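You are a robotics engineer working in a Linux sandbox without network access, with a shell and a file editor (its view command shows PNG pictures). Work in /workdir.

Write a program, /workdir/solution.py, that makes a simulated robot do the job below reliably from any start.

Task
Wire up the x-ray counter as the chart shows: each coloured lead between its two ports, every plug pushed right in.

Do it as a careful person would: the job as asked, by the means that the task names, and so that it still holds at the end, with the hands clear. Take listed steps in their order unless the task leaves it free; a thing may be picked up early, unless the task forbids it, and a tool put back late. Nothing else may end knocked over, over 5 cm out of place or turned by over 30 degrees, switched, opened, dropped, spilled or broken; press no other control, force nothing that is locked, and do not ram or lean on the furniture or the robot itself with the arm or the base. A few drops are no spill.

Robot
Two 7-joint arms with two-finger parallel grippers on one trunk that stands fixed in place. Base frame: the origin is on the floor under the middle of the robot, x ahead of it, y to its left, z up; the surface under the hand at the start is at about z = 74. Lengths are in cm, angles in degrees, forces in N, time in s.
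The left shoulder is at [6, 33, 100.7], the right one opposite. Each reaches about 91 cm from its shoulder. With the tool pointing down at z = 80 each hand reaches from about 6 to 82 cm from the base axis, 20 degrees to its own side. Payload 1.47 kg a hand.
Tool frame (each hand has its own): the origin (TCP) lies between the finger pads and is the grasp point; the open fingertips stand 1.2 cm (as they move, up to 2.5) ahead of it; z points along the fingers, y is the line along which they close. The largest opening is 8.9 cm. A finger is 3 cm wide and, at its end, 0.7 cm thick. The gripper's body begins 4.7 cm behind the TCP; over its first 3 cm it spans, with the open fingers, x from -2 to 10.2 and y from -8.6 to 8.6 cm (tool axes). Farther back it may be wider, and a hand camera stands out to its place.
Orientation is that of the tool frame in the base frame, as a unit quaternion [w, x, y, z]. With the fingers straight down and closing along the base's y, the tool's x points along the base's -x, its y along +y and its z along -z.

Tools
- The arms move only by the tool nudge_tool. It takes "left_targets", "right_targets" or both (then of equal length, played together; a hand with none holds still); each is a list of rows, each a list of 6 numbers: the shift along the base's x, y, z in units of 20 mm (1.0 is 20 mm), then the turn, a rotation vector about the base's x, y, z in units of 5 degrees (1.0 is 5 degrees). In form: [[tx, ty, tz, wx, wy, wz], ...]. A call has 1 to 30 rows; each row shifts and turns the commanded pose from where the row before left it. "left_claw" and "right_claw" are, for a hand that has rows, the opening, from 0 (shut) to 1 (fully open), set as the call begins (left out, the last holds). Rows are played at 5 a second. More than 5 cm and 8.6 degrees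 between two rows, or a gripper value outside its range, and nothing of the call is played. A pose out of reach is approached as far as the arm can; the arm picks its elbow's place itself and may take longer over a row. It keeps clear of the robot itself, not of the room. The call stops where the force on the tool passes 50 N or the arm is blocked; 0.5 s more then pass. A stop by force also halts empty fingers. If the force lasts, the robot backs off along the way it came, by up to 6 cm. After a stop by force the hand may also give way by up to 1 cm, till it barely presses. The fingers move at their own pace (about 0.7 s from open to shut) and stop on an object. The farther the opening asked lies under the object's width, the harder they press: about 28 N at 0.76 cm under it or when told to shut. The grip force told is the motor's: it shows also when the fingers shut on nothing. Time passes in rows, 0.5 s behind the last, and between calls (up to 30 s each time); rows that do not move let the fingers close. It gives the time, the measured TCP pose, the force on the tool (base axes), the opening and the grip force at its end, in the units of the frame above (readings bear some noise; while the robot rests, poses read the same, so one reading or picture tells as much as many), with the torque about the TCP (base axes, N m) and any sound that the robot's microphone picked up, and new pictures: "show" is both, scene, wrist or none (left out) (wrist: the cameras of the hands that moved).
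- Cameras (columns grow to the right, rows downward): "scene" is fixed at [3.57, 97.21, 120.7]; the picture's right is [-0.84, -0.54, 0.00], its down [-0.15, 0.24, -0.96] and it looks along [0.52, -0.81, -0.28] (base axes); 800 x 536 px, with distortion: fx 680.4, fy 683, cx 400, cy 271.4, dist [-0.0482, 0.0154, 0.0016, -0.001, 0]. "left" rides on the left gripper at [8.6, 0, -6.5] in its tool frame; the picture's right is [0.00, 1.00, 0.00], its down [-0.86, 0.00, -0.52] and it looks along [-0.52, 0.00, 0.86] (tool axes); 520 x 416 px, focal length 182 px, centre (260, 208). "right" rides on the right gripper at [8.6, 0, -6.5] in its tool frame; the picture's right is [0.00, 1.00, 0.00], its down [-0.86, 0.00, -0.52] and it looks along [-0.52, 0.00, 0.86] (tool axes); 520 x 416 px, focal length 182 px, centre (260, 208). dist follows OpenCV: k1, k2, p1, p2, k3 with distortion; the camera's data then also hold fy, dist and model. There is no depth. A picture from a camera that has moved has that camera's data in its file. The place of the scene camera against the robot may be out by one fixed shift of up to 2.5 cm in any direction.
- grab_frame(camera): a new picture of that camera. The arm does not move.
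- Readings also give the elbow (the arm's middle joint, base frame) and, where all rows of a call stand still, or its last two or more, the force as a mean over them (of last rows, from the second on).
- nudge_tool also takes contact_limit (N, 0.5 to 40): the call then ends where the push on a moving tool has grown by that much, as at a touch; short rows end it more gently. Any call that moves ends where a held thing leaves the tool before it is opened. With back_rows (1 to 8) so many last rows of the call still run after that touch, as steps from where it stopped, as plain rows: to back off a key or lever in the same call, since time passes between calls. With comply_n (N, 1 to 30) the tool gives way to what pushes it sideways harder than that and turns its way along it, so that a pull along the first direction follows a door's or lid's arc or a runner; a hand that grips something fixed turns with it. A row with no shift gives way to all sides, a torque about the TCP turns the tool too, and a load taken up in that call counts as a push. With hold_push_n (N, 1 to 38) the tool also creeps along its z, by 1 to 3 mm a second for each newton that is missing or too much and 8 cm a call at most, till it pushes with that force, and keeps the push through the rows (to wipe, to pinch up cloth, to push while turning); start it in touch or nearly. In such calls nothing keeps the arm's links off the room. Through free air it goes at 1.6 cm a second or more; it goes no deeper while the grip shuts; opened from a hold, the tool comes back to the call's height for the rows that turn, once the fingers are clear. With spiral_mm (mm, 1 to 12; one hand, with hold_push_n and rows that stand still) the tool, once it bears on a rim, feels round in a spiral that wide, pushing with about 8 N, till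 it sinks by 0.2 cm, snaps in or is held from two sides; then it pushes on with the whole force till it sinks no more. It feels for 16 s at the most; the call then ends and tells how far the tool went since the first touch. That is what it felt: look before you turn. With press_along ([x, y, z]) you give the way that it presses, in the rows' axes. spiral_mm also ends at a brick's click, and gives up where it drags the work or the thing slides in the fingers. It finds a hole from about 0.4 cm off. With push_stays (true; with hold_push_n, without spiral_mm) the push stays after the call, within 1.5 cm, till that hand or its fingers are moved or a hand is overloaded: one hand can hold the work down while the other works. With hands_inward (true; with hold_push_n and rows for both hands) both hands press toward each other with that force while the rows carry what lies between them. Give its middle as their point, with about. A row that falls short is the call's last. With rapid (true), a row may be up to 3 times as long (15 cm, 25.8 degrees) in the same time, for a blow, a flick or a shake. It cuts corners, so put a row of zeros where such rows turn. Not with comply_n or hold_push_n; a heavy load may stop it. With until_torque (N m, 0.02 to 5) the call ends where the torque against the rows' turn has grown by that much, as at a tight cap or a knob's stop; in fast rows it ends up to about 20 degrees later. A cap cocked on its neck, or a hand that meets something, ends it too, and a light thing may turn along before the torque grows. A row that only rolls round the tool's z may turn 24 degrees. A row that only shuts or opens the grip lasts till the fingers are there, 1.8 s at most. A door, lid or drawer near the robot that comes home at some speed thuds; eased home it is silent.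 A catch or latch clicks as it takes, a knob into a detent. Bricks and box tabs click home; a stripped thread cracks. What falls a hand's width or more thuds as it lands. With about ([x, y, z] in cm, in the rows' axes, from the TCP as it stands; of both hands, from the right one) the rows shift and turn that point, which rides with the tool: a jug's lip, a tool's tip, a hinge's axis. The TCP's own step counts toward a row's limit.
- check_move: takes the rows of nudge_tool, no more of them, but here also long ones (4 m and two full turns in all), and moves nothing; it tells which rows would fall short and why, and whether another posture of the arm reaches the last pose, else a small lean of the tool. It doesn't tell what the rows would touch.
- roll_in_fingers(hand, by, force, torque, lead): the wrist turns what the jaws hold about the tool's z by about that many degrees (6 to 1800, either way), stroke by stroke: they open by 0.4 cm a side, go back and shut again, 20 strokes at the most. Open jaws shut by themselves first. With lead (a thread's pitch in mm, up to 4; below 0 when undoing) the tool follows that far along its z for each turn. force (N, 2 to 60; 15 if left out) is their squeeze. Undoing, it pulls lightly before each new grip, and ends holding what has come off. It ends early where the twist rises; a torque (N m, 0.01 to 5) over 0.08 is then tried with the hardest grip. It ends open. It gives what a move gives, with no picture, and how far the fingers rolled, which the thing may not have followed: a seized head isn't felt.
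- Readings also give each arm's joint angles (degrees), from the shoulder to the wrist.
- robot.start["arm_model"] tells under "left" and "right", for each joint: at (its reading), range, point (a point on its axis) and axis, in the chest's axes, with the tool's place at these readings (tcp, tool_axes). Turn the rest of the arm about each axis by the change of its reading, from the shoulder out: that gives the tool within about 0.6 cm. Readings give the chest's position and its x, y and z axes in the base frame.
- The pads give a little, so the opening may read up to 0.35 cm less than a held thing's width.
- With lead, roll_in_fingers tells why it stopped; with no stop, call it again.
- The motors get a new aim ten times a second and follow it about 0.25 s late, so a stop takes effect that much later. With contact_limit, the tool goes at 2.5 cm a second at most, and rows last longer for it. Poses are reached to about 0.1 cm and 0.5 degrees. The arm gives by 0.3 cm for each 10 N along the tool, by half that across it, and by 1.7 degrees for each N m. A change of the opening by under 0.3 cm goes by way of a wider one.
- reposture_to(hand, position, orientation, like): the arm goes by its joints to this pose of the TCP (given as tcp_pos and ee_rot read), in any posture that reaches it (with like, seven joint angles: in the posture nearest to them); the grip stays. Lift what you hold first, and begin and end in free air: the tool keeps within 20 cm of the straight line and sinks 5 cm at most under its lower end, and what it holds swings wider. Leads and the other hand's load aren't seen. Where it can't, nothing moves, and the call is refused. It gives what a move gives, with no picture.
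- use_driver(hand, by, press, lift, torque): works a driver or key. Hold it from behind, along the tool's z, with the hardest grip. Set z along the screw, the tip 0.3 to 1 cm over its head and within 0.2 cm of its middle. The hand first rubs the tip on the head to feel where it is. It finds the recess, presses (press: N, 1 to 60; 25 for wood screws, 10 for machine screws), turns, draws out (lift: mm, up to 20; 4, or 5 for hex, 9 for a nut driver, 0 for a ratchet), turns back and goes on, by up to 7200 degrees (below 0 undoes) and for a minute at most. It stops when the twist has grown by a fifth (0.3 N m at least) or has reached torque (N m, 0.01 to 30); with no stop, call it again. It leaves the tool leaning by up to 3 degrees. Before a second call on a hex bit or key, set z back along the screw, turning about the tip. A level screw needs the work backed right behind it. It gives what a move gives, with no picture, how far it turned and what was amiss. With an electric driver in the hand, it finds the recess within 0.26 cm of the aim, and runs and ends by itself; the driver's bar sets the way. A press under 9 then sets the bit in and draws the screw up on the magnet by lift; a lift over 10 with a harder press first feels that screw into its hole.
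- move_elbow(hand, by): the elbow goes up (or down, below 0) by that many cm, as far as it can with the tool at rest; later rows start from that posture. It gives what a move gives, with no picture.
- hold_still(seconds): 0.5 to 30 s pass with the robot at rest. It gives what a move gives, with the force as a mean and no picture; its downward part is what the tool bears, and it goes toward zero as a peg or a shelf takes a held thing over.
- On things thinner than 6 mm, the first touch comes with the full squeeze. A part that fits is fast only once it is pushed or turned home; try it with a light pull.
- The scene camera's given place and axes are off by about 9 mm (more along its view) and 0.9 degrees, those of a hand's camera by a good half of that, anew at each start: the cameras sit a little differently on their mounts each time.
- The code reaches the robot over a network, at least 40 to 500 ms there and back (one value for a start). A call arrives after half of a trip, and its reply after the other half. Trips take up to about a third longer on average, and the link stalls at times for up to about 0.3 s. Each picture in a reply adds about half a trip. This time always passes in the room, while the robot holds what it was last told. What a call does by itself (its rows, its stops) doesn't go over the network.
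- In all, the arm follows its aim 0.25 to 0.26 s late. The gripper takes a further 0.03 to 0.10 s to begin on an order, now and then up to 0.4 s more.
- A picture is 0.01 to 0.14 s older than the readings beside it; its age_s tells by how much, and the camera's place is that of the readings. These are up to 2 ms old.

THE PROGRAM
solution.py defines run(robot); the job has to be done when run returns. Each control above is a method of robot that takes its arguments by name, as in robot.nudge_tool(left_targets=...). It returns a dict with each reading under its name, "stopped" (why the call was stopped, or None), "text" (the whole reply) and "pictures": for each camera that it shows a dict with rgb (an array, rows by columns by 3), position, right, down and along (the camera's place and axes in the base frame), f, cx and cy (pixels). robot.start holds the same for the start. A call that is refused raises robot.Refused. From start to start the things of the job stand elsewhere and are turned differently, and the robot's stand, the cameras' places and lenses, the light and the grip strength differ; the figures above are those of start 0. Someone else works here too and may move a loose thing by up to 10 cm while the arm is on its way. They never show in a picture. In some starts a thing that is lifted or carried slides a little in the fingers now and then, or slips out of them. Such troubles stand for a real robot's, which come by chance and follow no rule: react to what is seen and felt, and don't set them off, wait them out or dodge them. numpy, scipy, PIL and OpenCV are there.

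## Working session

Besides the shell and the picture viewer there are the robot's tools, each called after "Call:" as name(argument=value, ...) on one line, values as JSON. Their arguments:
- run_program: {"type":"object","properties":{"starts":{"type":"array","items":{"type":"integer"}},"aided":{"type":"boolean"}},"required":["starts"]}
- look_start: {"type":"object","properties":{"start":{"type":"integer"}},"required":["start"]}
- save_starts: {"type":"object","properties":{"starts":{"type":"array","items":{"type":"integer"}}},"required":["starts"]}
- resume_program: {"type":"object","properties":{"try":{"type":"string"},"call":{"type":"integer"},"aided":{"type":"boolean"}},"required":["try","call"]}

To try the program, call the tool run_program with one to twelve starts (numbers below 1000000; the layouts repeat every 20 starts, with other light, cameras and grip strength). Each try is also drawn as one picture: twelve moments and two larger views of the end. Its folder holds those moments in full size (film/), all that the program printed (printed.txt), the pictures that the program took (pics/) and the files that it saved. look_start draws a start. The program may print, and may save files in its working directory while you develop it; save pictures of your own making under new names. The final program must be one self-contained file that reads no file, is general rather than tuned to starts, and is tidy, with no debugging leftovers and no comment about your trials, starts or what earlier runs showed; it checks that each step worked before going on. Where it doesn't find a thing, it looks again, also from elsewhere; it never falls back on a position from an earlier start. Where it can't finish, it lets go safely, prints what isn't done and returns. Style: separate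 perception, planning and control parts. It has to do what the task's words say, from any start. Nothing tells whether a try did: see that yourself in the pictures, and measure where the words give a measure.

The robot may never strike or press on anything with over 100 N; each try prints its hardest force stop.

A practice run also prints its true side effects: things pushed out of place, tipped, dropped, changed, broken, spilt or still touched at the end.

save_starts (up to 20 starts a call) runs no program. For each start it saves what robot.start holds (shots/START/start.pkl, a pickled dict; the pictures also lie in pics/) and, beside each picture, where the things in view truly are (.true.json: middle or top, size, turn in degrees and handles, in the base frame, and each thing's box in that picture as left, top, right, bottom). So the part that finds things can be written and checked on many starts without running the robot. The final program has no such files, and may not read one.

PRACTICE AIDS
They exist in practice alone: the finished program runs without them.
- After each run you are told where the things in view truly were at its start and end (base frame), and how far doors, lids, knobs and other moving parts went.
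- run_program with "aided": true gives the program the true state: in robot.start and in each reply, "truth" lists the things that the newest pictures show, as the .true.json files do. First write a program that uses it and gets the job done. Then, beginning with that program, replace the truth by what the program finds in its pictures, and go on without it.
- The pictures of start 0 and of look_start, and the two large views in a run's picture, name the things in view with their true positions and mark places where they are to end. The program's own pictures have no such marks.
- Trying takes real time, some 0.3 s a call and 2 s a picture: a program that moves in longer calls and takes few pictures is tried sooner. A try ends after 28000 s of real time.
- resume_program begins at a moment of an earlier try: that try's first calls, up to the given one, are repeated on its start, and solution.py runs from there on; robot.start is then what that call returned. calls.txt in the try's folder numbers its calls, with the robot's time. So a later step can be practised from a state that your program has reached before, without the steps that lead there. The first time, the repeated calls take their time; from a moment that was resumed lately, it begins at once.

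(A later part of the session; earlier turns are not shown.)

```bash
cd /workdir; cat src/e_control.py | head -330
```

```text
# ----------------------------------------------------------------------------------------------
# Control: one arm
# ----------------------------------------------------------------------------------------------

STILL = [0.0] * 6
ASTRIDE = 0.85  # the opening that clears a plug's boot, but not its barrel
PLUG_HELD, CABLE_HELD = (1.05, 1.56), (0.05, 0.8)  # what the opening reads
ARM_STIFFNESS = 20.0  # N per cm, toward the panel
ARM_SAG = 0.25  # cm that the hand would sink for each cm of push toward the panel
MOST_STRAIN = 1.5


class Hitch(Exception):
    """A step did not work; the job looks again and retries."""


def row_between(a, b):
    spin = Rotation.from_matrix(b.R @ a.R.T).as_rotvec(degrees=True)
    return [float(value) for value in (*(b.p - a.p) / 2.0, *spin / 5.0)]


class Arm:
    """Moves one hand and keeps its latest readings, its camera and its own measure of the rig."""

    def __init__(self, robot, hand):
        self.robot, self.hand = robot, hand
        self.reply = robot.start
        self.eye, self.linkage = Eye(robot.start, hand), Linkage(robot.start, hand)
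        self.rig = None
        self.load = None
        self.sounds = Counter()
        self.knocks = 0

    @property
    def pose(self):
        return tool_pose(self.reply, self.hand)

    @property
    def opening(self):
        return float(self.reply[self.hand + "_gripper_width"])

    @property
    def force(self):
        return np.array(self.reply.get(self.hand + "_mean force", self.reply[self.hand + "_ft_force"]))

    @property
    def points(self):
        points = hand_points(round(self.opening * 4) / 4)
        return np.vstack([points, plug_points(self.load.colour, self.load.grip)]) if self.load else points

    def play(self, rows, opening=None, look=False, **options):
        """Plays the rows. Returns why they were stopped, or None."""
        if opening is not None:
            options[self.hand + "_claw"] = float(np.clip(opening / FULL_OPENING, 0.0, 1.0))
        for first in range(0, len(rows), 30):
            show = "wrist" if look and first + 30 >= len(rows) else "none"
            self.reply = self.robot.nudge_tool(**{self.hand + "_targets": rows[first:first + 30]},
                                               show=show, **options)
            heard = " ".join(line for line in self.reply["text"].splitlines() if line.startswith("heard"))
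            self.sounds.update(sound for sound in ("snap", "pop") if sound in heard)
            if self.reply["stopped"]:
                break
        return self.reply["stopped"]

    def rows_along(self, waypoints, step):
        rows, last = [], self.pose
        for waypoint in waypoints:
            if np.abs(row_between(last, waypoint)).max() > 0.005:
                for pose in between(self.hand, last, waypoint, step, np.clip(2.4 * step, 3.0, 8.0)):
                    rows.append(row_between(last, pose))
                    last = pose
                rows.append(STILL)
        return rows + [STILL]

    def suit_posture(self, *waypoints):
        """Swings the elbow, with the hand at rest in free air, if the way ahead would strain the arm."""
        angles = np.array(self.reply[self.hand + "_joint angles"], float)
        postures, strain = plan_swing(self.linkage, angles, path_through(self.hand, self.pose, waypoints, 4.0, 10.0))
        if strain > max(MOST_STRAIN, self.linkage.strain(angles)):
            raise Hitch(f"the {self.hand} arm cannot go that way")
        position, orientation = self.reply[self.hand + "_tcp_pos"], self.reply[self.hand + "_ee_rot"]
        for posture in postures:
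            self.reply = self.robot.reposture_to(hand=self.hand, position=position, orientation=orientation,
                                                 like=posture.tolist())
            if self.reply["stopped"]:
                self.knocks += 1
                raise Hitch(f"the {self.hand} elbow was stopped")

    def move(self, *waypoints, step=4.0, opening=None, look=False):
        """Goes through free air; with `look`, returns the view from the last waypoint."""
        start = self.pose
        stopped = self.play(self.rows_along(waypoints, step) + [STILL] * look, opening, look)
        if stopped and ("blocked" in stopped or "limit" in stopped):
            self.knocks += 1
            self.back_off([start, *path_through(self.hand, start, waypoints, 2.0, 5.0)])
        if stopped:
            raise Hitch(f"the {self.hand} hand was {stopped.split(';')[0]}")
        if np.linalg.norm(self.pose.p - waypoints[-1].p) > 1.5:
            raise Hitch(f"the {self.hand} hand fell short of its goal")
        return ColourView(self.eye, self.reply) if look else None

    def back_off(self, path):
        """Goes a few steps back along the path on which the arm has met something."""
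        reached = int(np.argmin([np.linalg.norm(row_between(self.pose, pose)) for pose in path]))
        self.play(self.rows_along([path[max(0, reached - 4)]], 1.5))

    def line_up(self, goal, free_axis, tolerance=0.06):
        """Corrects the pose until it is right across `free_axis`; along it, less care is taken."""
        for _ in range(5):
            error = goal.p - self.pose.p
            along = error @ free_axis
            turned = 5.0 * np.linalg.norm(row_between(self.pose, goal)[3:])
            if np.linalg.norm(error - along * free_axis) < tolerance and abs(along) < 0.3 and turned < 1.0:
                break
            self.move(goal, step=1.5)
            tolerance += 0.015

    def feel_to(self, *waypoints, limit=4.0, step=0.3):
        """Goes slowly to the last waypoint or to the first touch."""
        self.play(self.rows_along(waypoints, step), contact_limit=limit)

    def push(self, way, force):
        """Pushes level along `way`, starting in touch or nearly."""
        self.play([STILL] * 12, hold_push_n=force, press_along=unit(way + ARM_SAG * UP).tolist())

    def ease_off(self, way):
        """Draws back until the hand no longer pushes."""
        for _ in range(3):
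            push = -self.force @ way
            if push < 4.0:
                break
            back = self.pose.shifted(-(way + ARM_SAG * UP) * push / ARM_STIFFNESS / 2)
            self.play([row_between(self.pose, back)] * 2 + [STILL] * 3)

    def set_opening(self, opening):
        self.play([STILL] * 2, opening)

    def let_go(self, opening=NARROW):
        self.load = None
        self.set_opening(opening)


# ----------------------------------------------------------------------------------------------
# Control: what is known of the leads
# ----------------------------------------------------------------------------------------------

RIGHT_IN = 0.3  # a plug that shows farther out of its socket than this is pressed again


class Progress:
    """The chart's wiring, the plugs that are in their ports, and where the others lie."""

    def __init__(self):
        self.wiring = {}  # colour: its two ports, the left one first
        self.gaps = {}  # port with a plug in it: how far that plug last showed from right in
        self.fast = set()  # ports whose plugs are known to be right in
        self.loose = {colour: [] for colour in COLOURS}
        self.awkward = set()  # colours with a plug that cannot be grasped as it lies
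        self.attempts = Counter()

    def filled(self, colour):
        return [port for port in self.wiring[colour] if port in self.gaps]

    def empty(self, colour):
        return [port for port in self.wiring[colour] if port not in self.gaps]

    def unfinished(self):
        return [(colour, port) for colour, ports in self.wiring.items() for port in ports if port not in self.fast]

    def lost(self):
        return [colour for colour in COLOURS if len(self.loose[colour]) < len(self.empty(colour))]

    def forget(self, colour, plug):
        self.loose[colour] = [other for other in self.loose[colour] if other is not plug]

    def note_ports(self, view, rig):
        for colour, ports in self.wiring.items():
            for port in (port for port in ports if shows_port(view, rig.port(port))):
                gap = plug_gap(view, colour, rig.port(port))
                if gap is None or gap > RIGHT_IN:
                    self.fast.discard(port)
                if gap is None:
                    self.gaps.pop(port, None)
                else:
                    self.gaps[port] = gap

    def note_plugs(self, view, rig, colour):
        """Updates the places of this colour's loose plugs, and returns those that are in view."""
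        count = len(self.empty(colour))
        seen = find_loose_plugs(view, rig, colour, self.filled(colour))[:count] if count else []
        for plug in seen:
            nearest = min(self.loose[colour], key=lambda other: np.linalg.norm(other.p - plug.p), default=None)
            if nearest is not None and np.linalg.norm(nearest.p - plug.p) < 15.0:
                self.forget(colour, nearest)
        self.loose[colour] = (seen + self.loose[colour])[:count]
        return seen

    def errands(self, rig):
        return [errand for colour, ports in self.wiring.items()
                for errand in list_errands(rig, colour, ports, self.empty(colour), self.loose[colour])]


# ----------------------------------------------------------------------------------------------
# Control: the job
# ----------------------------------------------------------------------------------------------

MOST_STEPS, MOST_ATTEMPTS, MOST_DRAGS, MOST_SEARCHES, MOST_KNOCKS = 70, 12, 6, 5, 4
PUSH_FORCE, PRESS_FORCE = 20.0, 22.0


class Job:
    def __init__(self, robot):
        self.robot = robot
        self.troubles = (Hitch, robot.Refused)
        self.arms = {hand: Arm(robot, hand) for hand in HANDS}
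        self.arm = self.arms["left"]  # the one at work
        self.progress = Progress()
        self.drags = self.searches = 0

    # Moving about

    def room(self, arm):
        return Room(arm.rig, self.progress.gaps, arm.linkage)

    def travel(self, arm, goal, *onward, look=False, opening=None):
        """Takes the hand over the leads and round the units to the goal, then straight onward."""
        room = self.room(arm)
        if arm.pose.p[2] < arm.rig.board_z + TRAVEL_HEIGHT - 0.5:
            arm.move(rise_pose(room, arm.pose, arm.points), step=2.0)
        route = plan_route(room, arm.pose, goal, arm.points) + list(onward)
        arm.suit_posture(*route)
        return arm.move(*route, step=2.5 if arm.load else 4.0, look=look, opening=opening)

    def descend(self, arm, goal, **options):
        """Travels to a low pose by way of the place above it."""
        return self.travel(arm, rise_pose(self.room(arm), goal, arm.points), goal, **options)

    def park(self, arm, work_y):
        goal = parking_pose(arm.hand, arm.rig.crate, work_y)
        if np.linalg.norm(goal.p - arm.pose.p) > 3.0:
            self.travel(arm, goal, opening=NARROW)

    def take_turn(self, hand, *ys):
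        """Parks the other hand clear of these places along the crate, and returns this one's arm."""
        self.park(self.arms[other_hand(hand)], min(ys) if hand == "left" else max(ys))
        self.arm = self.arms[hand]
        return self.arm

    # Looking

    def find_rig(self):
        """Finds the board, from other places too if need be, and has each hand survey it."""
        views = [View(arm.eye, self.robot.start) for arm in self.arms.values()]
        for shift in ([-6.0, 5.0, 0.0], [6.0, 8.0, 3.0], [0.0, 0.0, 0.0]):
            crate = find_board(views)
            for arm in self.arms.values():
                arm.rig = Rig({"crate": crate, "detector": crate @ level_pose(0, DETECTOR_Y, 0, 0)})
            try:
                self.survey(self.take_turn("right", 0.0), 0.0)
                self.survey(self.take_turn("left", 13.0), 13.0)
                return
            except self.troubles as trouble:
                print(f"Looking again: {trouble}.")
            views = [self.travel(arm, tool_pose(self.robot.start, hand).shifted(shift), look=True)
                     for hand, arm in self.arms.items()]
        raise Hitch("the counter was not found")

    def survey(self, arm, y):
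        """Finds both units, and calibrates this hand's camera on their sockets."""
        view = self.travel(arm, survey_poses(arm.eye, arm.rig.crate, y)[0], look=True, opening=NARROW)
        crate = find_unit(view, ports_of("crate"), arm.rig.crate)
        detector = crate and find_unit(view, ports_of("detector"), crate[0] @ level_pose(0, DETECTOR_Y, 0, 0))
        if not detector:
            raise Hitch("the sockets were not found")
        arm.rig = Rig({"crate": crate[0], "detector": detector[0]})
        arm.eye.neutral = board_chroma(view, arm.rig.crate)
        sightings = [(view, {**crate[1], **detector[1]})]
        for pose in survey_poses(arm.eye, arm.rig.crate, y)[1:]:
            view = self.travel(arm, pose, look=True)
            sightings.append((view, track_ports(view, arm.rig, PORTS, 1.2)))
            arm.rig, miss = calibrate(arm.eye, arm.rig, sightings)
        if miss > 0.5 or min(len(seen) for _, seen in sightings) < 4:
            raise Hitch("the sockets' places do not agree between the views")

    def read_wiring(self):
        """Reads the chart in one picture after another, until two agree."""
        arm = self.take_turn("left", 13.0)
        views = (self.travel(arm, pose, look=True).rgb for pose in chart_poses(arm.eye, arm.rig.crate)
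                 if arm.linkage.reaches(pose))
        readings = []
        for rgb in itertools.chain([self.robot.start["pictures"]["scene"]["rgb"]], views):
            reading = read_chart(rgb)
            if reading in readings:
                return reading
            if reading:
                readings.append(reading)
        if len(readings) != 1:
            raise Hitch("the chart could not be read")
        return readings[0]

    def look_over(self, arm, y, x=-12.0):
        """Looks down on the board and notes the plugs, both in the ports and loose. Returns the view."""
        y = float(np.clip(y, -20.0, 42.0))
        self.take_turn(arm.hand, y)
        view = self.travel(arm, overview_pose(arm.eye, arm.rig.crate, y, x), look=True)
        self.progress.note_ports(view, arm.rig)
        for colour in COLOURS:
            self.progress.note_plugs(view, arm.rig, colour)
        return view

    def search(self):
        """Looks from one place after another for missing plugs; hauls in a lead whose end does not show."""
        views = []
        for y, x in ((20.0, -12.0), (-2.0, -12.0), (-20.0, -15.0), (-4.0, -20.0), (20.0, -20.0), (42.0, -15.0)):
            views.append(self.look_over(self.arms[nearer_hand(y)], y, x))
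            if not self.progress.lost():
                return
        self.searches += 1
        rig, lost = self.arm.rig, self.progress.lost()
        colour = lost[self.searches % len(lost)]
        spots = [spot for view in views for spot in find_cable(view, rig, colour)]
        if not spots:
            raise Hitch(f"the {colour} lead was not found")
        anchors = [pose.p for pose in [*map(rig.port, self.progress.filled(colour)), *self.progress.loose[colour]]]
        self.haul(colour, likely_end(rig, spots, anchors))

    def refind_units(self, arm):
        """Looks whether a unit has been moved, and if so tells both arms its new place."""
```

```bash
cd /workdir; cat src/e_control.py | tail -n +331
```

```text
        y = 13.0 if arm.hand == "left" else 0.0
        self.take_turn(arm.hand, y)
        view = self.travel(arm, survey_poses(arm.eye, arm.rig.crate, y)[0], look=True)
        for name, known in list(arm.rig.units.items()):
            empty = [port for port in ports_of(name) if port not in self.progress.gaps]
            found = known
            if len(empty) > 1:
                found = (find_unit(view, empty, known) or [known])[0]
            elif empty and (shift := port_shift(view, arm.rig, empty[0], 1.5)) is not None:
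                found = known.shifted(shift)
            if np.linalg.norm(found.p - known.p) > 0.5:
                for each in self.arms.values():
                    each.rig.units[name] = each.rig.units[name] @ known.inverse() @ found

    # Handling a lead

    def need(self, plan, colour, purpose):
        """Passes a plan on; where there is none, the lead has to be laid differently first."""
        if plan is None:
            self.progress.awkward.add(colour)
            raise Hitch(f"there is no room to {purpose} the {colour} plug")
        return plan

    def measure_plug(self, arm, colour, expected):
        """Looks at a loose plug from above, from the side and from close by.

        Returns its pose, the grasp for it and the view from above.
        """
        room = self.room(arm)
        above = self.need(plug_view_pose(room, arm.eye, expected), colour, "look at")
        top = self.travel(arm, above, look=True, opening=NARROW)
        self.progress.forget(colour, expected)
        seen = self.progress.note_plugs(top, arm.rig, colour)
        flat = min(seen, key=lambda other: np.linalg.norm(other.p - expected.p), default=None)
        if flat is None or np.linalg.norm(flat.p - expected.p) > 6.0 or abs(wrap(flat.yaw - expected.yaw)) > 45.0:
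            raise Hitch(f"the {colour} plug is not where it was")
        self.progress.forget(colour, flat)
        views = [top]

        def refit(view):
            views.append(view)
            plug = fit_loose_plug(views, colour, flat, arm.rig.floor_z(barrel_middle(flat)))
            if plug is None:
                raise Hitch(f"the views of the {colour} plug do not agree")
            return plug, self.need(plan_grasp(room, colour, plug, top), colour, "grasp")

        beside = self.need(plug_view_pose(room, arm.eye, flat, top), colour, "look at")
        _, grasp = refit(self.travel(arm, beside, look=True))
        return *refit(self.descend(arm, grasp.lifted(3.0), look=True, opening=grasp.opening)), top

    def pick_up(self, arm, colour, expected):
        """Grasps a loose plug and lifts it."""
        plug, grasp, view = self.measure_plug(arm, colour, expected)
        arm.move(grasp.lifted(1.3), step=1.5, opening=grasp.opening)
        arm.line_up(grasp.lifted(1.3), UP, 0.12)
        arm.feel_to(grasp.tool)
        arm.set_opening(0.0)
        if not within(arm.opening, PLUG_HELD):
            arm.set_opening(grasp.opening)
            arm.move(grasp.lifted(2.0), step=1.0)
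            raise Hitch(f"the fingers did not shut on the {colour} plug alone")
        arm.load = Load(colour, Grip.between(arm.pose, plug), plug, view)
        arm.move(grasp.lifted(2.0), step=1.0)

    def put_down(self, arm, y):
        """Lays the held plug on a free spot near this y and lets go."""
        goal = plan_resting_place(self.room(arm), arm.load, y) @ arm.load.grip.tool_in_plug
        self.descend(arm, goal.shifted(1.5 * UP))
        arm.feel_to(goal.shifted(-0.2 * UP), limit=3.0)
        arm.let_go(SLIM)

    def put_back(self, arm):
        """Empties the hand: a plug that it still holds goes back to where it lay."""
        if arm.load and arm.opening > CABLE_HELD[0]:
            self.put_down(arm, arm.rig.y_of(arm.load.origin))
        elif arm.load or arm.opening < SLIM - 0.3:
            arm.let_go(SLIM)

    def drag(self, errand, shift):
        """Draws a whole lead along the board by one of its plugs."""
        arm = self.take_turn(errand.hand, errand.plug_y, errand.plug_y + shift)
        middle = np.mean([arm.rig.y_of(plug) for plug in self.progress.loose[errand.colour]])
        self.pick_up(arm, errand.colour, errand.plug)
        self.progress.loose[errand.colour] = []
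        self.put_down(arm, errand.plug_y + shift)
        self.look_over(arm, middle + shift)

    def haul(self, colour, end):
        """Takes a lead by its cable, near this loose end, and lays that end in the open."""
        self.progress.awkward.discard(colour)
        y = self.arm.rig.crate.to_local(end)[1]
        arm = self.arms[nearer_hand(y)]

        def plan(view):
            poses = plan_haul(self.room(arm), view, colour, find_cable(view, arm.rig, colour), end)
            if poses is None:
                raise Hitch(f"there is no room to pinch the {colour} cable")
            return poses

        pinch, _ = plan(self.look_over(arm, y, -14.0))
        pinch, release = plan(self.descend(arm, pinch.shifted(5.0 * UP), look=True, opening=SLIM))
        way = [pinch.shifted(5.0 * UP), release.shifted(5.0 * UP), release]
        self.descend(arm, way[0])
        arm.suit_posture(pinch, *way)
        arm.feel_to(pinch, step=0.5)
        arm.set_opening(0.0)
        if not within(arm.opening, CABLE_HELD):
            raise Hitch(f"the fingers did not shut on the {colour} cable alone")
        self.progress.loose[colour] = []
        arm.feel_to(*way, limit=5.0, step=0.8)
        arm.let_go(SLIM)
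        self.look_over(arm, y)

    # Plugging in

    def line_up_with_port(self, arm, port):
        """Brings the held plug's pin close in front of the socket. Returns the socket's pose."""
        colour, grip = arm.load.colour, arm.load.grip
        view = self.descend(arm, plugging_pose(arm.rig.port(port), grip, PIN_LENGTH[colour] + 2.0), look=True)
        if not (within(arm.opening, PLUG_HELD) and sits_as_gripped(view, colour, grip)):
            raise Hitch(f"the {colour} plug has slid in the fingers")
        shift = port_shift(view, arm.rig, port, 0.8)
        if shift is None:
            raise Hitch(f"{port} is not where it was")
        arm.rig.units[PORTS[port][0]] = arm.rig.units[PORTS[port][0]].shifted(shift)
        socket = arm.rig.port(port)
        arm.line_up(plugging_pose(socket, grip, PIN_LENGTH[colour] + 0.6), socket.axis)
        return socket

    def plug_in(self, arm, port):
        """Feels the held plug's pin into the socket, pushes it home and lets go."""
        socket = self.line_up_with_port(arm, port)
        colour, home, start = arm.load.colour, plugging_pose(socket, arm.load.grip, 0.0), arm.pose

        def entered():
            gap = (home.p - arm.pose.p) @ socket.axis
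            return gap < PIN_LENGTH[colour] - 0.2 and within(arm.opening, PLUG_HELD)

        arm.sounds["snap"] = 0
        arm.feel_to(home, step=0.15)
        if not entered() and within(arm.opening, PLUG_HELD):
            arm.play([STILL] * 5, hold_push_n=10.0, spiral_mm=6.0, press_along=socket.axis.tolist())
        if not entered():
            arm.ease_off(socket.axis)
            arm.move(start.shifted(-1.5 * socket.axis), step=1.0)
            raise Hitch(f"the {colour} plug did not find its way into {port}")
        arm.push(socket.axis, PUSH_FORCE)
        self.leave_port(arm, port, bool(arm.sounds["snap"]))

    def press_home(self, port):
        """Presses a plug that is in its socket by the back of its barrel, where it cannot slip."""
        y = self.arm.rig.y_of(self.arm.rig.port(port))
        arm = self.take_turn(self.arm.hand if within(y, PLUGGING_RANGE[self.arm.hand]) else nearer_hand(y), y)
        socket = arm.rig.port(port)
        home, behind = pressing_pose(socket, 0.0), pressing_pose(socket, max(self.progress.gaps[port], 0.0) + 0.6)
        self.descend(arm, behind.shifted(2.5 * UP), opening=NARROW)
        arm.feel_to(behind)
        arm.line_up(behind, socket.axis, 0.1)
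        arm.set_opening(ASTRIDE)
        arm.sounds["snap"] = 0
        arm.feel_to(home, step=0.15)
        arm.push(socket.axis, PRESS_FORCE)
        self.leave_port(arm, port, bool(arm.sounds["snap"]) or (home.p - arm.pose.p) @ socket.axis < RIGHT_IN)

    def leave_port(self, arm, port, felt_home):
        """Lets go of a plug in its socket, and looks whether it is right in."""
        socket = arm.rig.port(port)
        arm.ease_off(socket.axis)
        arm.let_go()
        self.progress.gaps[port] = 0.0
        if felt_home:
            self.progress.fast.add(port)
        arm.move(arm.pose.shifted(-1.0 * socket.axis + 3.0 * UP), step=1.0)
        self.look_over(arm, 0.5 * arm.rig.y_of(socket) + 4.5 + 4.0 * SIDE[arm.hand])

    def connect(self, errand):
        """Plugs one end in, or, if this hand's hold does not suit that, lays it ready for a new grasp."""
        arm = self.take_turn(errand.hand, errand.plug_y, errand.port_y)
        self.pick_up(arm, errand.colour, errand.plug)
        in_range = within(errand.port_y, PLUGGING_RANGE[arm.hand])
        if in_range and arm.load.grip.suits_plugging:
            self.plug_in(arm, errand.port)
        else:
            y = errand.plug_y if in_range else float(np.clip(errand.plug_y, -16.0, 27.0))
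            self.put_down(arm, y)
            self.look_over(arm, y)

    # The whole job

    def step(self):
        """Does the next piece of work. Returns False if there is none."""
        progress, rig = self.progress, self.arm.rig
        if sum(arm.sounds.pop("pop", 0) for arm in self.arms.values()):
            progress.fast.clear()
        for port in progress.gaps:
            if port not in progress.fast and progress.attempts[port] < MOST_ATTEMPTS:
                progress.attempts[port] += 1
                self.press_home(port)
                return True
        if progress.lost() and self.searches < MOST_SEARCHES:
            self.search()
            return True
        errands = [errand for errand in progress.errands(rig) if progress.attempts[errand.port] < MOST_ATTEMPTS]
        if not errands:
            return False
        drag = plan_drag(errands, [rig.y_of(rig.port(port)) for port in progress.gaps])
        if drag and self.drags < MOST_DRAGS and drag[0].colour not in progress.awkward:
            self.drags += 1
            self.drag(*drag)
            return True
        errand = next_errand(errands, progress.attempts, self.arm.hand)
        progress.attempts[errand.port] += 1
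        if errand.colour in progress.awkward or progress.attempts[errand.port] % 4 == 0:
            self.haul(errand.colour, barrel_middle(errand.plug))
        else:
            self.connect(errand)
        return True

    def recover(self):
        """Frees the hand after a hitch, and looks at how things stand now."""
        arm = self.arm
        try:
            self.put_back(arm)
            y = arm.rig.y_of(arm.pose)
            self.refind_units(arm)
            self.look_over(arm, y)
        except self.troubles as trouble:
            print(f"Letting go: {trouble}.")
            arm.let_go(SLIM)

    def wire_up(self):
        """Works until nothing is left to do, and a last look at all ports confirms that."""
        self.find_rig()
        self.progress.wiring = self.read_wiring()
        checked = False
        for _ in range(MOST_STEPS):
            if sum(arm.knocks for arm in self.arms.values()) >= MOST_KNOCKS:
                raise Hitch("the arms keep meeting something")
            try:
                if self.step():
                    checked = False
                elif checked:
                    return
                else:
                    for y in (22.0, -2.0):
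                        self.look_over(self.arms[nearer_hand(y)], y)
                    checked = True
            except self.troubles as trouble:
                print(f"Trying again: {trouble}.")
                self.recover()

    def withdraw(self):
        """Leaves both hands empty and clear of the leads."""
        for arm in (self.arm, self.arms[other_hand(self.arm.hand)]):
            try:
                if arm.rig is not None:
                    self.put_back(arm)
                    self.park(arm, 9.0)
            except self.troubles as trouble:
                print(f"The {arm.hand} hand is not parked: {trouble}.")
                arm.let_go(SLIM)

    def report(self):
        if not self.progress.wiring:
            print("Not done: no lead is plugged in.")
        elif not self.progress.unfinished():
            print("Done: all four leads are right in their ports.")
        for colour, port in self.progress.unfinished():
            print(f"Not done: the {colour} lead is not right in {port}.")


def run(robot):
    job = Job(robot)
    try:
        job.wire_up()
    except job.troubles as trouble:
        print(f"Giving up: {trouble}.")
    finally:
        job.withdraw()
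        job.report()
```

```bash
cd /workdir; cat src/b_sockets.py src/c2_chart.py
```

```text
# ----------------------------------------------------------------------------------------------
# Perception: cameras
# ----------------------------------------------------------------------------------------------

def tool_pose(reply, hand):
    w, x, y, z = reply[hand + "_ee_rot"]
    return Pose(np.array(reply[hand + "_tcp_pos"], float),
                Rotation.from_quat([x, y, z, w]).as_matrix())


def camera_pose(picture):
    axes = np.array([picture["right"], picture["down"], picture["along"]], float).T
    return Pose(np.array(picture["position"], float), Rotation.from_matrix(axes).as_matrix())


def small_pose(values):
    return Pose(np.array(values[:3]), Rotation.from_rotvec(values[3:], degrees=True).as_matrix())


class Eye:
    """A hand camera: its given place on the hand, and how far it truly sits from that."""

    def __init__(self, reply, hand):
        self.hand = hand
        self.mount = tool_pose(reply, hand).inverse() @ camera_pose(reply["pictures"][hand])
        self.error = np.zeros(6)
        self.neutral = np.zeros(2)


class View:
    """One picture of a hand camera, with the tool's pose at that moment."""

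    def __init__(self, eye, reply):
        picture = reply["pictures"][eye.hand]
        self.eye = eye
        self.rgb = np.asarray(picture["rgb"])[:, :, :3].astype(np.float32)
        self.grey = self.rgb.mean(axis=2)
        self.f = float(picture["f"])
        self.centre = np.array([picture["cx"], picture["cy"]]) - 0.5
        self.tool = Pose(tool_pose(reply, eye.hand).p, camera_pose(picture).R @ eye.mount.R.T)
        self.opening = float(reply[eye.hand + "_gripper_width"])

    def camera(self, error=None):
        return self.tool @ self.eye.mount @ small_pose(self.eye.error if error is None else error)

    def project(self, points, camera=None):
        """Pixels of base-frame points; those behind the camera land far outside the picture."""
        local = (camera or self.camera()).to_local(points)
        depth = local[..., 2:]
        pixels = local[..., :2] / np.maximum(depth, 0.5) * self.f + self.centre
        return np.where(depth > 0.5, pixels, -1e4)

    def rays(self, pixels):
        flat = (np.asarray(pixels, float) - self.centre) / self.f
        return np.concatenate([flat, np.ones_like(flat[..., :1])], axis=-1) @ self.camera().R.T

    def on_level(self, pixels, z):
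        """Where the pixels' rays meet the height z, and the depth there."""
        rays, origin = self.rays(pixels), self.camera().p
        depth = (z - origin[2]) / np.minimum(rays[..., 2], -1e-3)
        return origin + rays * depth[..., None], depth

    def in_picture(self, pixels, margin=0):
        rows, columns = self.grey.shape
        return ((pixels >= margin) & (pixels <= np.array([columns, rows]) - 1 - margin)).all(-1)

    def sample(self, image, points, outside=0.0):
        """An image of this view's size, read at a grid of base-frame points."""
        pixels = self.project(points).astype(np.float32)
        return cv2.remap(image.astype(np.float32), pixels[..., 0], pixels[..., 1],
                         cv2.INTER_LINEAR, borderValue=outside)


# ----------------------------------------------------------------------------------------------
# Perception: board, sockets and calibration
# ----------------------------------------------------------------------------------------------

def find_board(views):
    """A rough pose of the crate, from the front and side edges of the dark, bluish board."""
    step = 0.5
    depth, width = int(15 / step), int((BOARD_Y[1] - BOARD_Y[0]) / step)
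    xs, ys = np.arange(0, 70, step), np.arange(-70, 75, step)
    grid = np.stack([*np.meshgrid(xs, ys, indexing="ij"), np.zeros((len(xs), len(ys)))], axis=-1)
    logs = [np.log(cv2.GaussianBlur(view.rgb, (0, 0), 1.0) + 10.0) for view in views]

    def edge(top, axis, sign):
        """From 0 to 1: how clearly the picture turns bluer and darker along this way."""
        change = sign * (np.roll(top, -2, axis) - np.roll(top, 2, axis))
        return np.clip(np.minimum((change[..., 2] - change[..., 0]) / 0.1, -change[..., 1] / 0.25), 0, 1)

    def along(edges, length, axis):
        return ndimage.uniform_filter1d(edges, length, axis, mode="constant", origin=-(length // 2))

    best = (-np.inf, None)
    for yaw in np.arange(-30.0, 30.1, 1.5):
        frame = level_pose(0, 0, TABLE_Z + BOARD_THICKNESS, yaw)
        score = 0.0
        for view, log in zip(views, logs):
            top = view.sample(log, frame.to_outer(grid), outside=(np.nan,) * 3)
            front, right, left = (np.nan_to_num(edge(top, *way)) for way in ((0, 1), (1, 1), (1, -1)))
            score = score + (3 * along(front, width, 1)[:, :-width] + along(right, depth, 0)[:, :-width]
                             + along(left, depth, 0)[:, width:])
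        score = ndimage.gaussian_filter(score, 1.5)
        i, j = np.unravel_index(score.argmax(), score.shape)
        if score[i, j] > best[0]:
            corner = np.array([xs[i] - BOARD_X[0], ys[j] - BOARD_Y[0], 0.0])
            best = (score[i, j], Pose(frame.to_outer(corner), frame.R))
    return best[1]


SOCKET_STEP = 0.06


def socket_template(blur, extent):
    """A dark hole in a light bush, inside a metal ring; cut off `extent` from its middle."""
    span = np.arange(-24, 25) * SOCKET_STEP
    radius = np.hypot(*np.meshgrid(span, span))
    shade = np.select([radius < 0.3, radius < 0.5, radius < 0.85], [0.15, 1.0, 0.7], 0.95)
    kept = np.abs(span) <= extent
    return cv2.GaussianBlur(shade.astype(np.float32), (0, 0), blur / SOCKET_STEP)[kept][:, kept]


def peak_offset(before, at, after):
    return 0.5 * (before - after) / min(before - 2 * at + after, -1e-9)


def spot_sockets(view, panel, y_range, z_reach, extent=1.1):
    """Pixels and scores of whatever looks like a socket on a strip of the panel's plane."""
    ys = np.arange(y_range[0] - 1.2, y_range[1] + 1.2, SOCKET_STEP)
    zs = PORT_HEIGHT + np.arange(-z_reach - 1.2, z_reach + 1.2, SOCKET_STEP)
    y, z = np.meshgrid(ys, zs)
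    points = panel.to_outer(np.stack([0 * y, y, z], axis=-1))
    strip = view.sample(view.grey, points)
    inside = view.in_picture(view.project(points), 5)
    distance = np.linalg.norm(points - view.camera().p, axis=-1).min()
    template = socket_template(max(0.06, 0.9 * distance / view.f), extent)
    half = template.shape[0] // 2
    likeness = np.pad(cv2.matchTemplate(strip, template, cv2.TM_CCOEFF_NORMED), half)
    near, wide = (cv2.GaussianBlur(strip, (0, 0), s / SOCKET_STEP) for s in (0.14, 0.3))
    hole = (wide - near) / (wide + 10.0)
    likeness = ndimage.maximum_filter(likeness, 5)
    peaks = (hole == ndimage.maximum_filter(hole, 15)) & (hole > 0.015) & (likeness > 0.55) & inside
    found = []
    for i, j in zip(*np.nonzero(peaks)):
        place = [0.0, ys[j] + SOCKET_STEP * peak_offset(*hole[i, j - 1:j + 2]),
                 zs[i] + SOCKET_STEP * peak_offset(*hole[i - 1:i + 2, j])]
        found.append((view.project(panel.to_outer(place)), float(likeness[i, j])))
    return found


def match_ports(view, ports, guess, reach):
    """Finds a unit within `reach` of its guessed pose by the spacing of these empty ports.

    Returns its pose and the pixel of each port that is seen, or None.
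    """
    offsets = np.array([PORTS[port][1] for port in ports])
    spots = spot_sockets(view, guess, (offsets.min() - reach, offsets.max() + reach), reach)
    if len(spots) < 2:
        return None
    pixels, scores = np.array([s[0] for s in spots]), np.array([s[1] for s in spots])
    places = view.on_level(pixels, guess.p[2] + PORT_HEIGHT)[0]
    best = (0.0, None)
    for a, b in itertools.permutations(range(len(spots)), 2):
        yaw = bearing(places[a] - places[b]) - 90.0
        if abs(wrap(yaw - guess.yaw)) > 20.0:
            continue
        for m, n in itertools.combinations(range(len(ports)), 2):
            scale = np.linalg.norm(places[a] - places[b]) / (offsets[m] - offsets[n])
            if abs(scale - 1.0) > 0.07:
                continue
            left = (places[a] - places[b]) / (offsets[m] - offsets[n])
            origin = places[a] - offsets[m] * left
            away = np.linalg.norm((origin - guess.p)[:2])
            misses = np.linalg.norm(origin + offsets[:, None, None] * left - places, axis=-1)
            seen = np.nonzero(misses.min(axis=1) < 0.45)[0]
            which = misses.argmin(axis=1)[seen]
            score = scores[which].sum() - 0.02 * away - misses[seen, which].mean()
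            if away < reach + 1.0 and len(seen) >= min(5, len(ports)) and score > best[0]:
                best = (score, (level_pose(*origin[:2], guess.p[2], yaw),
                                {ports[k]: pixels[w] for k, w in zip(seen, which)}))
    return best[1]


def find_unit(view, ports, guess):
    """Like match_ports, but searches outward from the guess by more than a hand's width."""
    for x, y in sorted(itertools.product((0, -5, 5, -10, 10), repeat=2), key=np.linalg.norm):
        found = match_ports(view, ports, guess @ level_pose(x, y, 0, 0), 4.0)
        if found:
            return found
    return None


def track_ports(view, rig, ports, reach, extent=1.1):
    """The pixel of each of these ports that shows within `reach` of where it is expected."""
    sightings = {}
    for port in ports:
        pose, offset = rig.port(port), PORTS[port][1]
        if unit(pose.p - view.camera().p) @ pose.axis < 0.4:
            continue
        panel = rig.units[PORTS[port][0]]
        spots = spot_sockets(view, panel, (offset - reach, offset + reach), reach, extent)
        if spots:
            sightings[port] = max(spots, key=lambda spot: spot[1])[0]
    return sightings


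def port_shift(view, rig, port, reach):
    """The level shift of an empty port from where it is expected, or None if it does not show.

    Only the socket's middle is compared, as the fingers or a held plug may hide its ring.
    """
    pixel = track_ports(view, rig, [port], reach, extent=0.55).get(port)
    expected = rig.port(port).p
    return None if pixel is None else view.on_level(pixel, expected[2])[0] - expected


def calibrate(eye, rig, sightings):
    """Fits the camera's place on the hand and both units to sockets seen from several poses.

    `sightings` lists (view, {port: pixel}). Returns the rig and the median miss in pixels.
    """
    def unpack(v):
        return Rig({"crate": level_pose(v[7], v[8], v[6], v[9]),
                    "detector": level_pose(v[10], v[11], v[6], v[12])})

    def misses(v):
        trial = unpack(v)
        return np.concatenate([
            (view.project([trial.port(port).p for port in seen], view.camera(v[:6]))
             - list(seen.values())).ravel() for view, seen in sightings if seen])

    def cost(v):
        priors = [v[:3] / 0.6, v[3:6] / 0.7, (v[6:] - first[6:]) / 5.0, [(v[12] - v[9]) / 3.0]]
        return np.concatenate([misses(v), 0.25 * np.concatenate(priors)])

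    crate, detector = rig.crate, rig.units["detector"]
    first = np.r_[eye.error, rig.board_z, crate.p[:2], crate.yaw, detector.p[:2], detector.yaw]
    fit = least_squares(cost, first, loss="soft_l1", f_scale=0.4).x
    eye.error = fit[:6]
    return unpack(fit), float(np.median(np.abs(misses(fit))))


# ----------------------------------------------------------------------------------------------
# Perception: the chart
# ----------------------------------------------------------------------------------------------

# The chart draws the ports as a row of dots, each in its lead's colour. Their places along the row:
CHART_DOTS = np.array([0.0, 0.108, 0.304, 0.468, 0.572, 0.68, 0.788, 0.896, 1.0])


def coloured_dots(rgb, radius):
    """Pixels and colours of the round spots of about this radius that stand on light paper."""
    darkest = np.log(rgb.min(axis=2) + 15.0)
    xx, yy, xy = (ndimage.gaussian_filter(darkest, 0.7 * radius, order) for order in ((0, 2), (2, 0), (1, 1)))
    roundness = (0.7 * radius) ** 2 * ((xx + yy) / 2 - np.hypot((xx - yy) / 2, xy))
    rows, columns = np.nonzero((roundness == ndimage.maximum_filter(roundness, int(2 * radius) + 1))
                               & (roundness > 0.04))
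    paper = ndimage.maximum_filter(cv2.GaussianBlur(rgb, (0, 0), 1.5), (int(6 * radius),) * 2 + (1,))
    strengths = colour_strengths(chroma(rgb)[rows, columns] - chroma(paper)[rows, columns])
    strengths = np.array([strengths[colour] for colour in COLOURS])
    coloured = strengths.max(axis=0) > 0.3
    return np.c_[columns, rows][coloured].astype(float), strengths.argmax(axis=0)[coloured]


def spacing_miss(seen, drawn):
    """How far the places seen along a row are from the drawn ones, allowing for perspective."""
    drawn = (drawn - drawn[0]) / (drawn[-1] - drawn[0])
    slant = np.linspace(0.55, 1.8, 60)[:, None]
    return np.abs(slant * drawn / (1.0 + (slant - 1.0) * drawn) - seen).max(axis=1).min()


def read_chart(rgb):
    """The two ports of each lead, the left one first; None if the picture does not show them."""
    best = (0.012, None)
    for radius in (2.0, 2.8, 4.0, 5.5):
        pixels, colours = coloured_dots(np.asarray(rgb, np.float32)[:, :, :3], radius)
        for first, last in itertools.permutations(pixels, 2):
            length = np.linalg.norm(last - first)
            if not 25 * radius < length < 90 * radius:
                continue
            along, across = ((pixels - first) @ turn("z", bearing(last - first))[:2, :2]).T
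            row = np.nonzero((np.abs(across) < 1.0 + 0.4 * radius) & (along > -1) & (along < length + 1))[0]
            row = row[np.argsort(along[row])]
            if sorted(colours[row]) != sorted(2 * list(range(len(COLOURS)))):
                continue
            for used in itertools.combinations(range(len(PORTS)), len(row)):
                miss = spacing_miss(along[row] / length, CHART_DOTS[list(used)])
                if miss < best[0]:
                    ports = np.array(list(PORTS))[list(used)]
                    best = (miss, {colour: ports[colours[row] == k].tolist() for k, colour in enumerate(COLOURS)})
    return best[1]
```

```bash
cd /workdir; cat src/c_plugs.py
```

```text
# ----------------------------------------------------------------------------------------------
# Perception: plugs
# ----------------------------------------------------------------------------------------------

# Typical (log red/green, log blue/green) of each lead, counted from that of the board.
CHROMA = {"red": (1.1, -0.15), "green": (-0.8, -0.62), "blue": (-0.33, 0.55), "yellow": (0.25, -1.3)}
# Profiles (distance behind the shoulder, radius) of a plug's barrel, boot and cable as they show.
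COLOURED_PIECES = (((0.8, 0.65), (2.67, 0.65), (2.82, 0.52)),
                   ((2.8, 0.4), (4.0, 0.28)),
                   ((4.0, 0.21), (6.5, 0.21)))
COLLAR = ((0.0, 0.62), (0.8, 0.62))
SWELL = 0.3  # pixels by which blur widens a coloured outline
CABLE_SWING = ((4.9, 0.6), (7.0, 1.2))
BARREL_MIDDLE = (COLLAR_END + BARREL_END) / 2
RING = np.stack([np.cos(np.radians(np.arange(0, 360, 15))), np.sin(np.radians(np.arange(0, 360, 15)))], 1)
NORMALS = np.stack([np.cos(np.radians(np.arange(0, 360, 10))), np.sin(np.radians(np.arange(0, 360, 10)))])


def chroma(rgb):
    log = np.log(cv2.GaussianBlur(rgb, (0, 0), 0.6) + 6.0)
    return np.stack([log[..., 0] - log[..., 1], log[..., 2] - log[..., 1]], axis=-1)


def board_chroma(view, crate):
    x, y = np.meshgrid(np.arange(-18, -3, 0.5), np.arange(-10, 25, 0.5))
    samples = view.sample(chroma(view.rgb), crate.to_outer(np.stack([x, y, 0 * x], -1)), (np.nan,) * 2)
    return np.nanmedian(samples.reshape(-1, 2), axis=0)


def colour_strengths(tint):
    """For each lead colour: about 1 where the tint is that colour, 0 where it is grey or another."""
    ways = np.array([CHROMA[colour] for colour in COLOURS], np.float32)
    lengths = np.linalg.norm(ways, axis=1)
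    along = tint @ (ways / lengths[:, None]).T
    nearest = along.argmax(axis=-1)
    return {colour: np.where(nearest == k, along[..., k] / lengths[k], 0.0).astype(np.float32)
            for k, colour in enumerate(COLOURS)}


class ColourView(View):
    """A view that also knows which pixels show a lead and which show the hand's own fingers."""

    def __init__(self, eye, reply):
        super().__init__(eye, reply)
        self.strength = colour_strengths(chroma(self.rgb) - eye.neutral)
        self.hand = np.zeros(self.grey.shape, np.uint8)
        for part in finger_parts(self.opening) + body_parts()[:1]:
            pixels = np.clip(self.project(self.tool.to_outer(part)), -2000, 2000)
            if (pixels > -2000).all():
                cv2.fillConvexPoly(self.hand, cv2.convexHull(np.round(pixels).astype(np.int32)), 1)

    def leads(self, colours=COLOURS):
        return np.any([self.strength[colour] > 0.55 for colour in colours], axis=0)


def piece_distance(view, camera, plug, pixels, profile):
    """Signed pixel distance from the outline of a convex piece; `profile` lists (setback, radius)."""
    points = np.vstack([np.c_[np.full(len(RING), -setback), radius * RING] for setback, radius in profile])
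    outline = view.project(plug.to_outer(points), camera)
    way = outline[-len(RING):].mean(axis=0) - outline[:len(RING)].mean(axis=0)
    normals = turn("z", bearing(way))[:2, :2] @ NORMALS
    return (pixels @ normals - (outline @ normals).max(axis=0)).max(axis=1)


class Silhouette:
    """The coloured pixels round a plug in one view, to be compared with those of a plug's pose."""

    def __init__(self, view, colour, plug, whole=False):
        self.view, self.camera = view, view.camera()
        middle = plug.to_outer([-BARREL_MIDDLE, 0, 0])
        centre = view.project(middle)
        self.scale = view.f / max(self.camera.to_local(middle)[2], 3.0)
        reach = int(2.5 * self.scale)
        offsets = np.stack(np.meshgrid(*[np.arange(-reach, reach + 1, 1 + reach // 45)] * 2), -1).reshape(-1, 2)
        pixels = np.round(centre).astype(int) + offsets[np.linalg.norm(offsets, axis=1) <= reach]
        pixels = pixels[view.in_picture(pixels)]
        others = ndimage.binary_dilation(view.leads([c for c in COLOURS if c != colour]))
        pixels = pixels[~(others | (view.hand > 0))[pixels[:, 1], pixels[:, 0]]]
        if not whole and len(pixels):
            cable = piece_distance(view, self.camera, plug, pixels, CABLE_SWING)
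            pixels = pixels[(cable > 0) & (self.distance(plug, pixels) < 0.45 * self.scale)]
        self.pixels = pixels.astype(float)
        strength = view.strength[colour][pixels[:, 1], pixels[:, 0]]
        full = np.median(strength[strength > 0.5]) if (strength > 0.5).any() else 1.0
        self.seen = np.clip((strength / full - 0.15) / 0.5, 0, 1)

    def distance(self, plug, pixels):
        def piece(profile):
            return piece_distance(self.view, self.camera, plug, pixels, profile)

        distance = np.min([piece(profile) for profile in COLOURED_PIECES], axis=0)
        if plug.to_local(self.camera.p)[0] > -COLLAR_END:
            distance = np.maximum(distance, -piece(COLLAR))
        return distance

    def misses(self, plug, swell=SWELL):
        if not len(self.pixels):
            return np.zeros(0)
        return 0.5 - 0.5 * np.tanh(self.distance(plug, self.pixels) - swell) - self.seen

    def agreement(self, plug):
        """Overlap over union of the seen and the expected outline; 0 if too little is in view."""
        expected = self.misses(plug) + self.seen
        if expected.sum() < 1.2 * self.scale ** 2:
            return 0.0
        return float(np.minimum(expected, self.seen).sum() / np.maximum(expected, self.seen).sum())


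def plug_at(middle, yaw, pitch=0.0):
    axes = attitude(yaw, pitch)
    return Pose(np.asarray(middle, float) + BARREL_MIDDLE * axes[:, 0], axes)


def barrel_middle(plug):
    return plug.to_outer([-BARREL_MIDDLE, 0.0, 0.0])


def fit_outline(views, colour, build, first, sigmas, rounds=2):
    """Fits the values from which `build` makes a plug's pose, each held near `first` by its sigma.

    Returns the pose and its agreement with each view.
    """
    first, sigmas = np.r_[first, SWELL], np.r_[sigmas, 0.3]
    values = first
    for _ in range(rounds):
        shapes = [Silhouette(view, colour, build(values)) for view in views]

        def cost(v):
            return np.concatenate([*(shape.misses(build(v), v[-1]) for shape in shapes),
                                   0.5 * (v - first) / sigmas])

        values = least_squares(cost, values, loss="soft_l1", f_scale=0.5, x_scale=np.minimum(sigmas, 5),
                               max_nfev=15, ftol=1e-4).x
    return build(values), [shape.agreement(build(values)) for shape in shapes]


def fit_plug(views, colour, guess, flat):
    """A plug's pose from its outline: lying flat at the guess's height, or freely in space."""
    middle = barrel_middle(guess)
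    if flat:
        return fit_outline(views, colour, lambda v: plug_at([v[0], v[1], middle[2]], v[2]),
                           [*middle[:2], guess.yaw], [2.0, 2.0, 30.0])
    return fit_outline(views, colour, lambda v: plug_at(v[:3], v[3], v[4]),
                       [*middle, guess.yaw, guess.pitch], [2.0, 2.0, 1.0, 30.0, 10.0])


def find_loose_plugs(view, rig, colour, seated):
    """Poses of the plugs of this colour that lie in view, the clearest first.

    `seated` lists the ports in which this colour is plugged.
    """
    mask = (view.strength[colour] > 0.55) & (view.hand == 0)
    for port in seated:
        rim = rig.port(port).to_outer(corners((0.0, -3.2), (-0.9, 0.9), (-0.9, 0.9)))
        hull = cv2.convexHull(np.round(np.clip(view.project(rim), -2000, 2000)).astype(np.int32))
        mask &= cv2.fillConvexPoly(np.zeros_like(view.hand), hull, 1) == 0
    mask |= small_gaps(mask)
    rows, columns = np.indices(mask.shape)
    places, depth = view.on_level(np.stack([columns, rows], axis=-1), rig.board_z + PLUG_RADIUS)
    local = rig.crate.to_local(places)
    in_reach = (local[..., 0] > -30) & (local[..., 0] < 8) & (local[..., 1] > -42) & (local[..., 1] < 66)
    radius = ndimage.distance_transform_edt(mask) * depth / view.f
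    labels, count = ndimage.label((radius > 0.42) & in_reach & (depth < 60))
    found = []
    for label in range(1, count + 1):
        blob = (labels == label) & (radius > 0.85 * radius[labels == label].max())
        if not 0.5 < radius[blob].max() < 1.5:
            continue
        pixel = [columns[blob].mean(), rows[blob].mean()]
        middle = view.on_level(pixel, rig.floor_z(places[blob].mean(axis=0)) + PLUG_RADIUS)[0]
        shape = Silhouette(view, colour, plug_at(middle, 0.0), whole=True)
        yaws = np.arange(0.0, 360.0, 15.0)
        yaw = yaws[np.argmax([shape.agreement(plug_at(middle, yaw)) for yaw in yaws])]
        fits = [fit_plug([view], colour, plug_at(middle, yaw + flip), flat=True)[0] for flip in (0, 180)]
        plug = max(fits, key=shape.agreement)
        if shape.agreement(plug) > 0.5 and not rig.covers(barrel_middle(plug)) and all(
                np.linalg.norm(barrel_middle(plug) - barrel_middle(other)) > 1.0 for other, _ in found):
            found.append((plug, shape.agreement(plug)))
    return [plug for plug, _ in sorted(found, key=lambda item: -item[1])]


def small_gaps(mask):
    """The pinholes that highlights leave in a mask."""
    labels, _ = ndimage.label(~mask)
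    return (np.bincount(labels.ravel()) < 25)[labels] & ~mask


def fit_loose_plug(views, colour, guess, floor):
    """A loose plug's pose from several views, the first from above; None if they do not agree.

    The plug may lie flat, or be raised and tilted by a cable.
    """
    sight = views[0].camera().p - barrel_middle(guess)
    guesses = [guess.shifted(sight * height / sight[2]) for height in np.arange(0.0, 5.0, 0.7)]
    start = max(guesses, key=lambda pose: Silhouette(views[1], colour, pose).agreement(pose))
    plug, agreements = fit_plug(views, colour, start, flat=False)
    x, y, z = barrel_middle(plug)
    if abs(plug.pitch) < 2.0 and z < floor + PLUG_RADIUS + 0.12:
        plug, agreements = fit_plug(views, colour, plug_at([x, y, floor + PLUG_RADIUS], plug.yaw), flat=True)
    return plug if sorted(agreements)[-2] > 0.65 and agreements[-1] > 0.5 else None


def sits_as_gripped(view, colour, grip):
    """Whether the plug in the fingers shows where the grip says it is."""
    def build(v):
        return view.tool @ Grip(*v[:3]).plug_in_tool.shifted([0.0, v[3], 0.0])

    values = [grip.setback, grip.height, grip.tilt, 0.0]
    plug, (agreement,) = fit_outline([view], colour, build, values, [0.3, 0.15, 5.0, 0.1], rounds=3)
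    seen = Grip.between(view.tool, plug)
    moved = view.project(barrel_middle(plug))[1] - view.project(barrel_middle(build(values)))[1]
    return (agreement > 0.7 and abs(moved) < 2.2 and abs(seen.tilt - grip.tilt) < 9.0
            and abs(seen.setback - grip.setback) < 0.45)


def shows_port(view, socket):
    """Whether a plug in this socket would show well enough to be measured."""
    ends = socket.to_outer(corners((0.0, -BOOT_END), (-1.0, 1.0), (0.0,)))
    pixels = np.round(view.project(ends)).astype(int)
    sight = view.camera().p - socket.p
    return (view.in_picture(pixels, 4).all() and not view.hand[pixels[:, 1], pixels[:, 0]].any()
            and np.linalg.norm(sight) < 36.0 and unit(sight)[2] > 0.7)


def plug_gap(view, colour, socket):
    """How far the plug in this socket is from being right in; None if there is none."""
    def build(v):
        return socket @ Pose(np.array([-v[0], v[1], 0.0]), attitude(0.0, v[2]))

    guesses = [[gap, 0.0, 0.0] for gap in np.arange(0.0, PIN_LENGTH[colour], 0.6)]
    first = max(guesses, key=lambda v: Silhouette(view, colour, build(v)).agreement(build(v)))
    plug, (agreement,) = fit_outline([view], colour, build, first, [1.0, 0.3, 2.0])
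    gap = -socket.to_local(plug.p)[0]
    return gap if agreement > 0.6 and gap < PIN_LENGTH[colour] + 0.2 else None


def lead_cover(view, plug, xs, ys, z, colours=COLOURS):
    """Square centimetres of lead that show on a level patch, given in the plug's level frame."""
    step = 0.1
    x, y = np.meshgrid(np.arange(*xs, step), np.arange(*ys, step))
    points = level_pose(*plug.p[:2], z, plug.yaw).to_outer(np.stack([x, y, 0 * x], axis=-1))
    return float(view.sample(view.leads(colours), points).sum() * step ** 2)


def find_cable(view, rig, colour):
    """Level poses, about a centimetre apart, along the parts of a lead that show as a plain cable."""
    x, y = np.meshgrid(np.arange(-26.0, -2.0, 0.12), np.arange(-36.0, 62.0, 0.12))
    grid = rig.crate.to_outer(np.stack([x, y, np.full_like(x, CABLE_RADIUS)], axis=-1))
    near_camera = np.linalg.norm((grid - view.camera().p)[..., :2], axis=-1) < 24.0
    points = grid[near_camera & (view.sample(view.leads([colour]) & (view.hand == 0), grid) > 0.5)]
    spots = []
    for point in points[np.unique(np.round(points), axis=0, return_index=True)[1]]:
        near = points[np.linalg.norm(points - point, axis=1) < 1.5]
        middle = near.mean(axis=0)
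        spreads, ways = np.linalg.eigh((near - middle)[:, :2].T @ (near - middle)[:, :2] / len(near))
        if spreads[1] > 0.7 ** 2 and spreads[0] < 0.24 ** 2:
            spots.append(level_pose(*middle[:2], rig.floor_z(middle) + CABLE_RADIUS, bearing(ways[:, 1])))
    return spots
```

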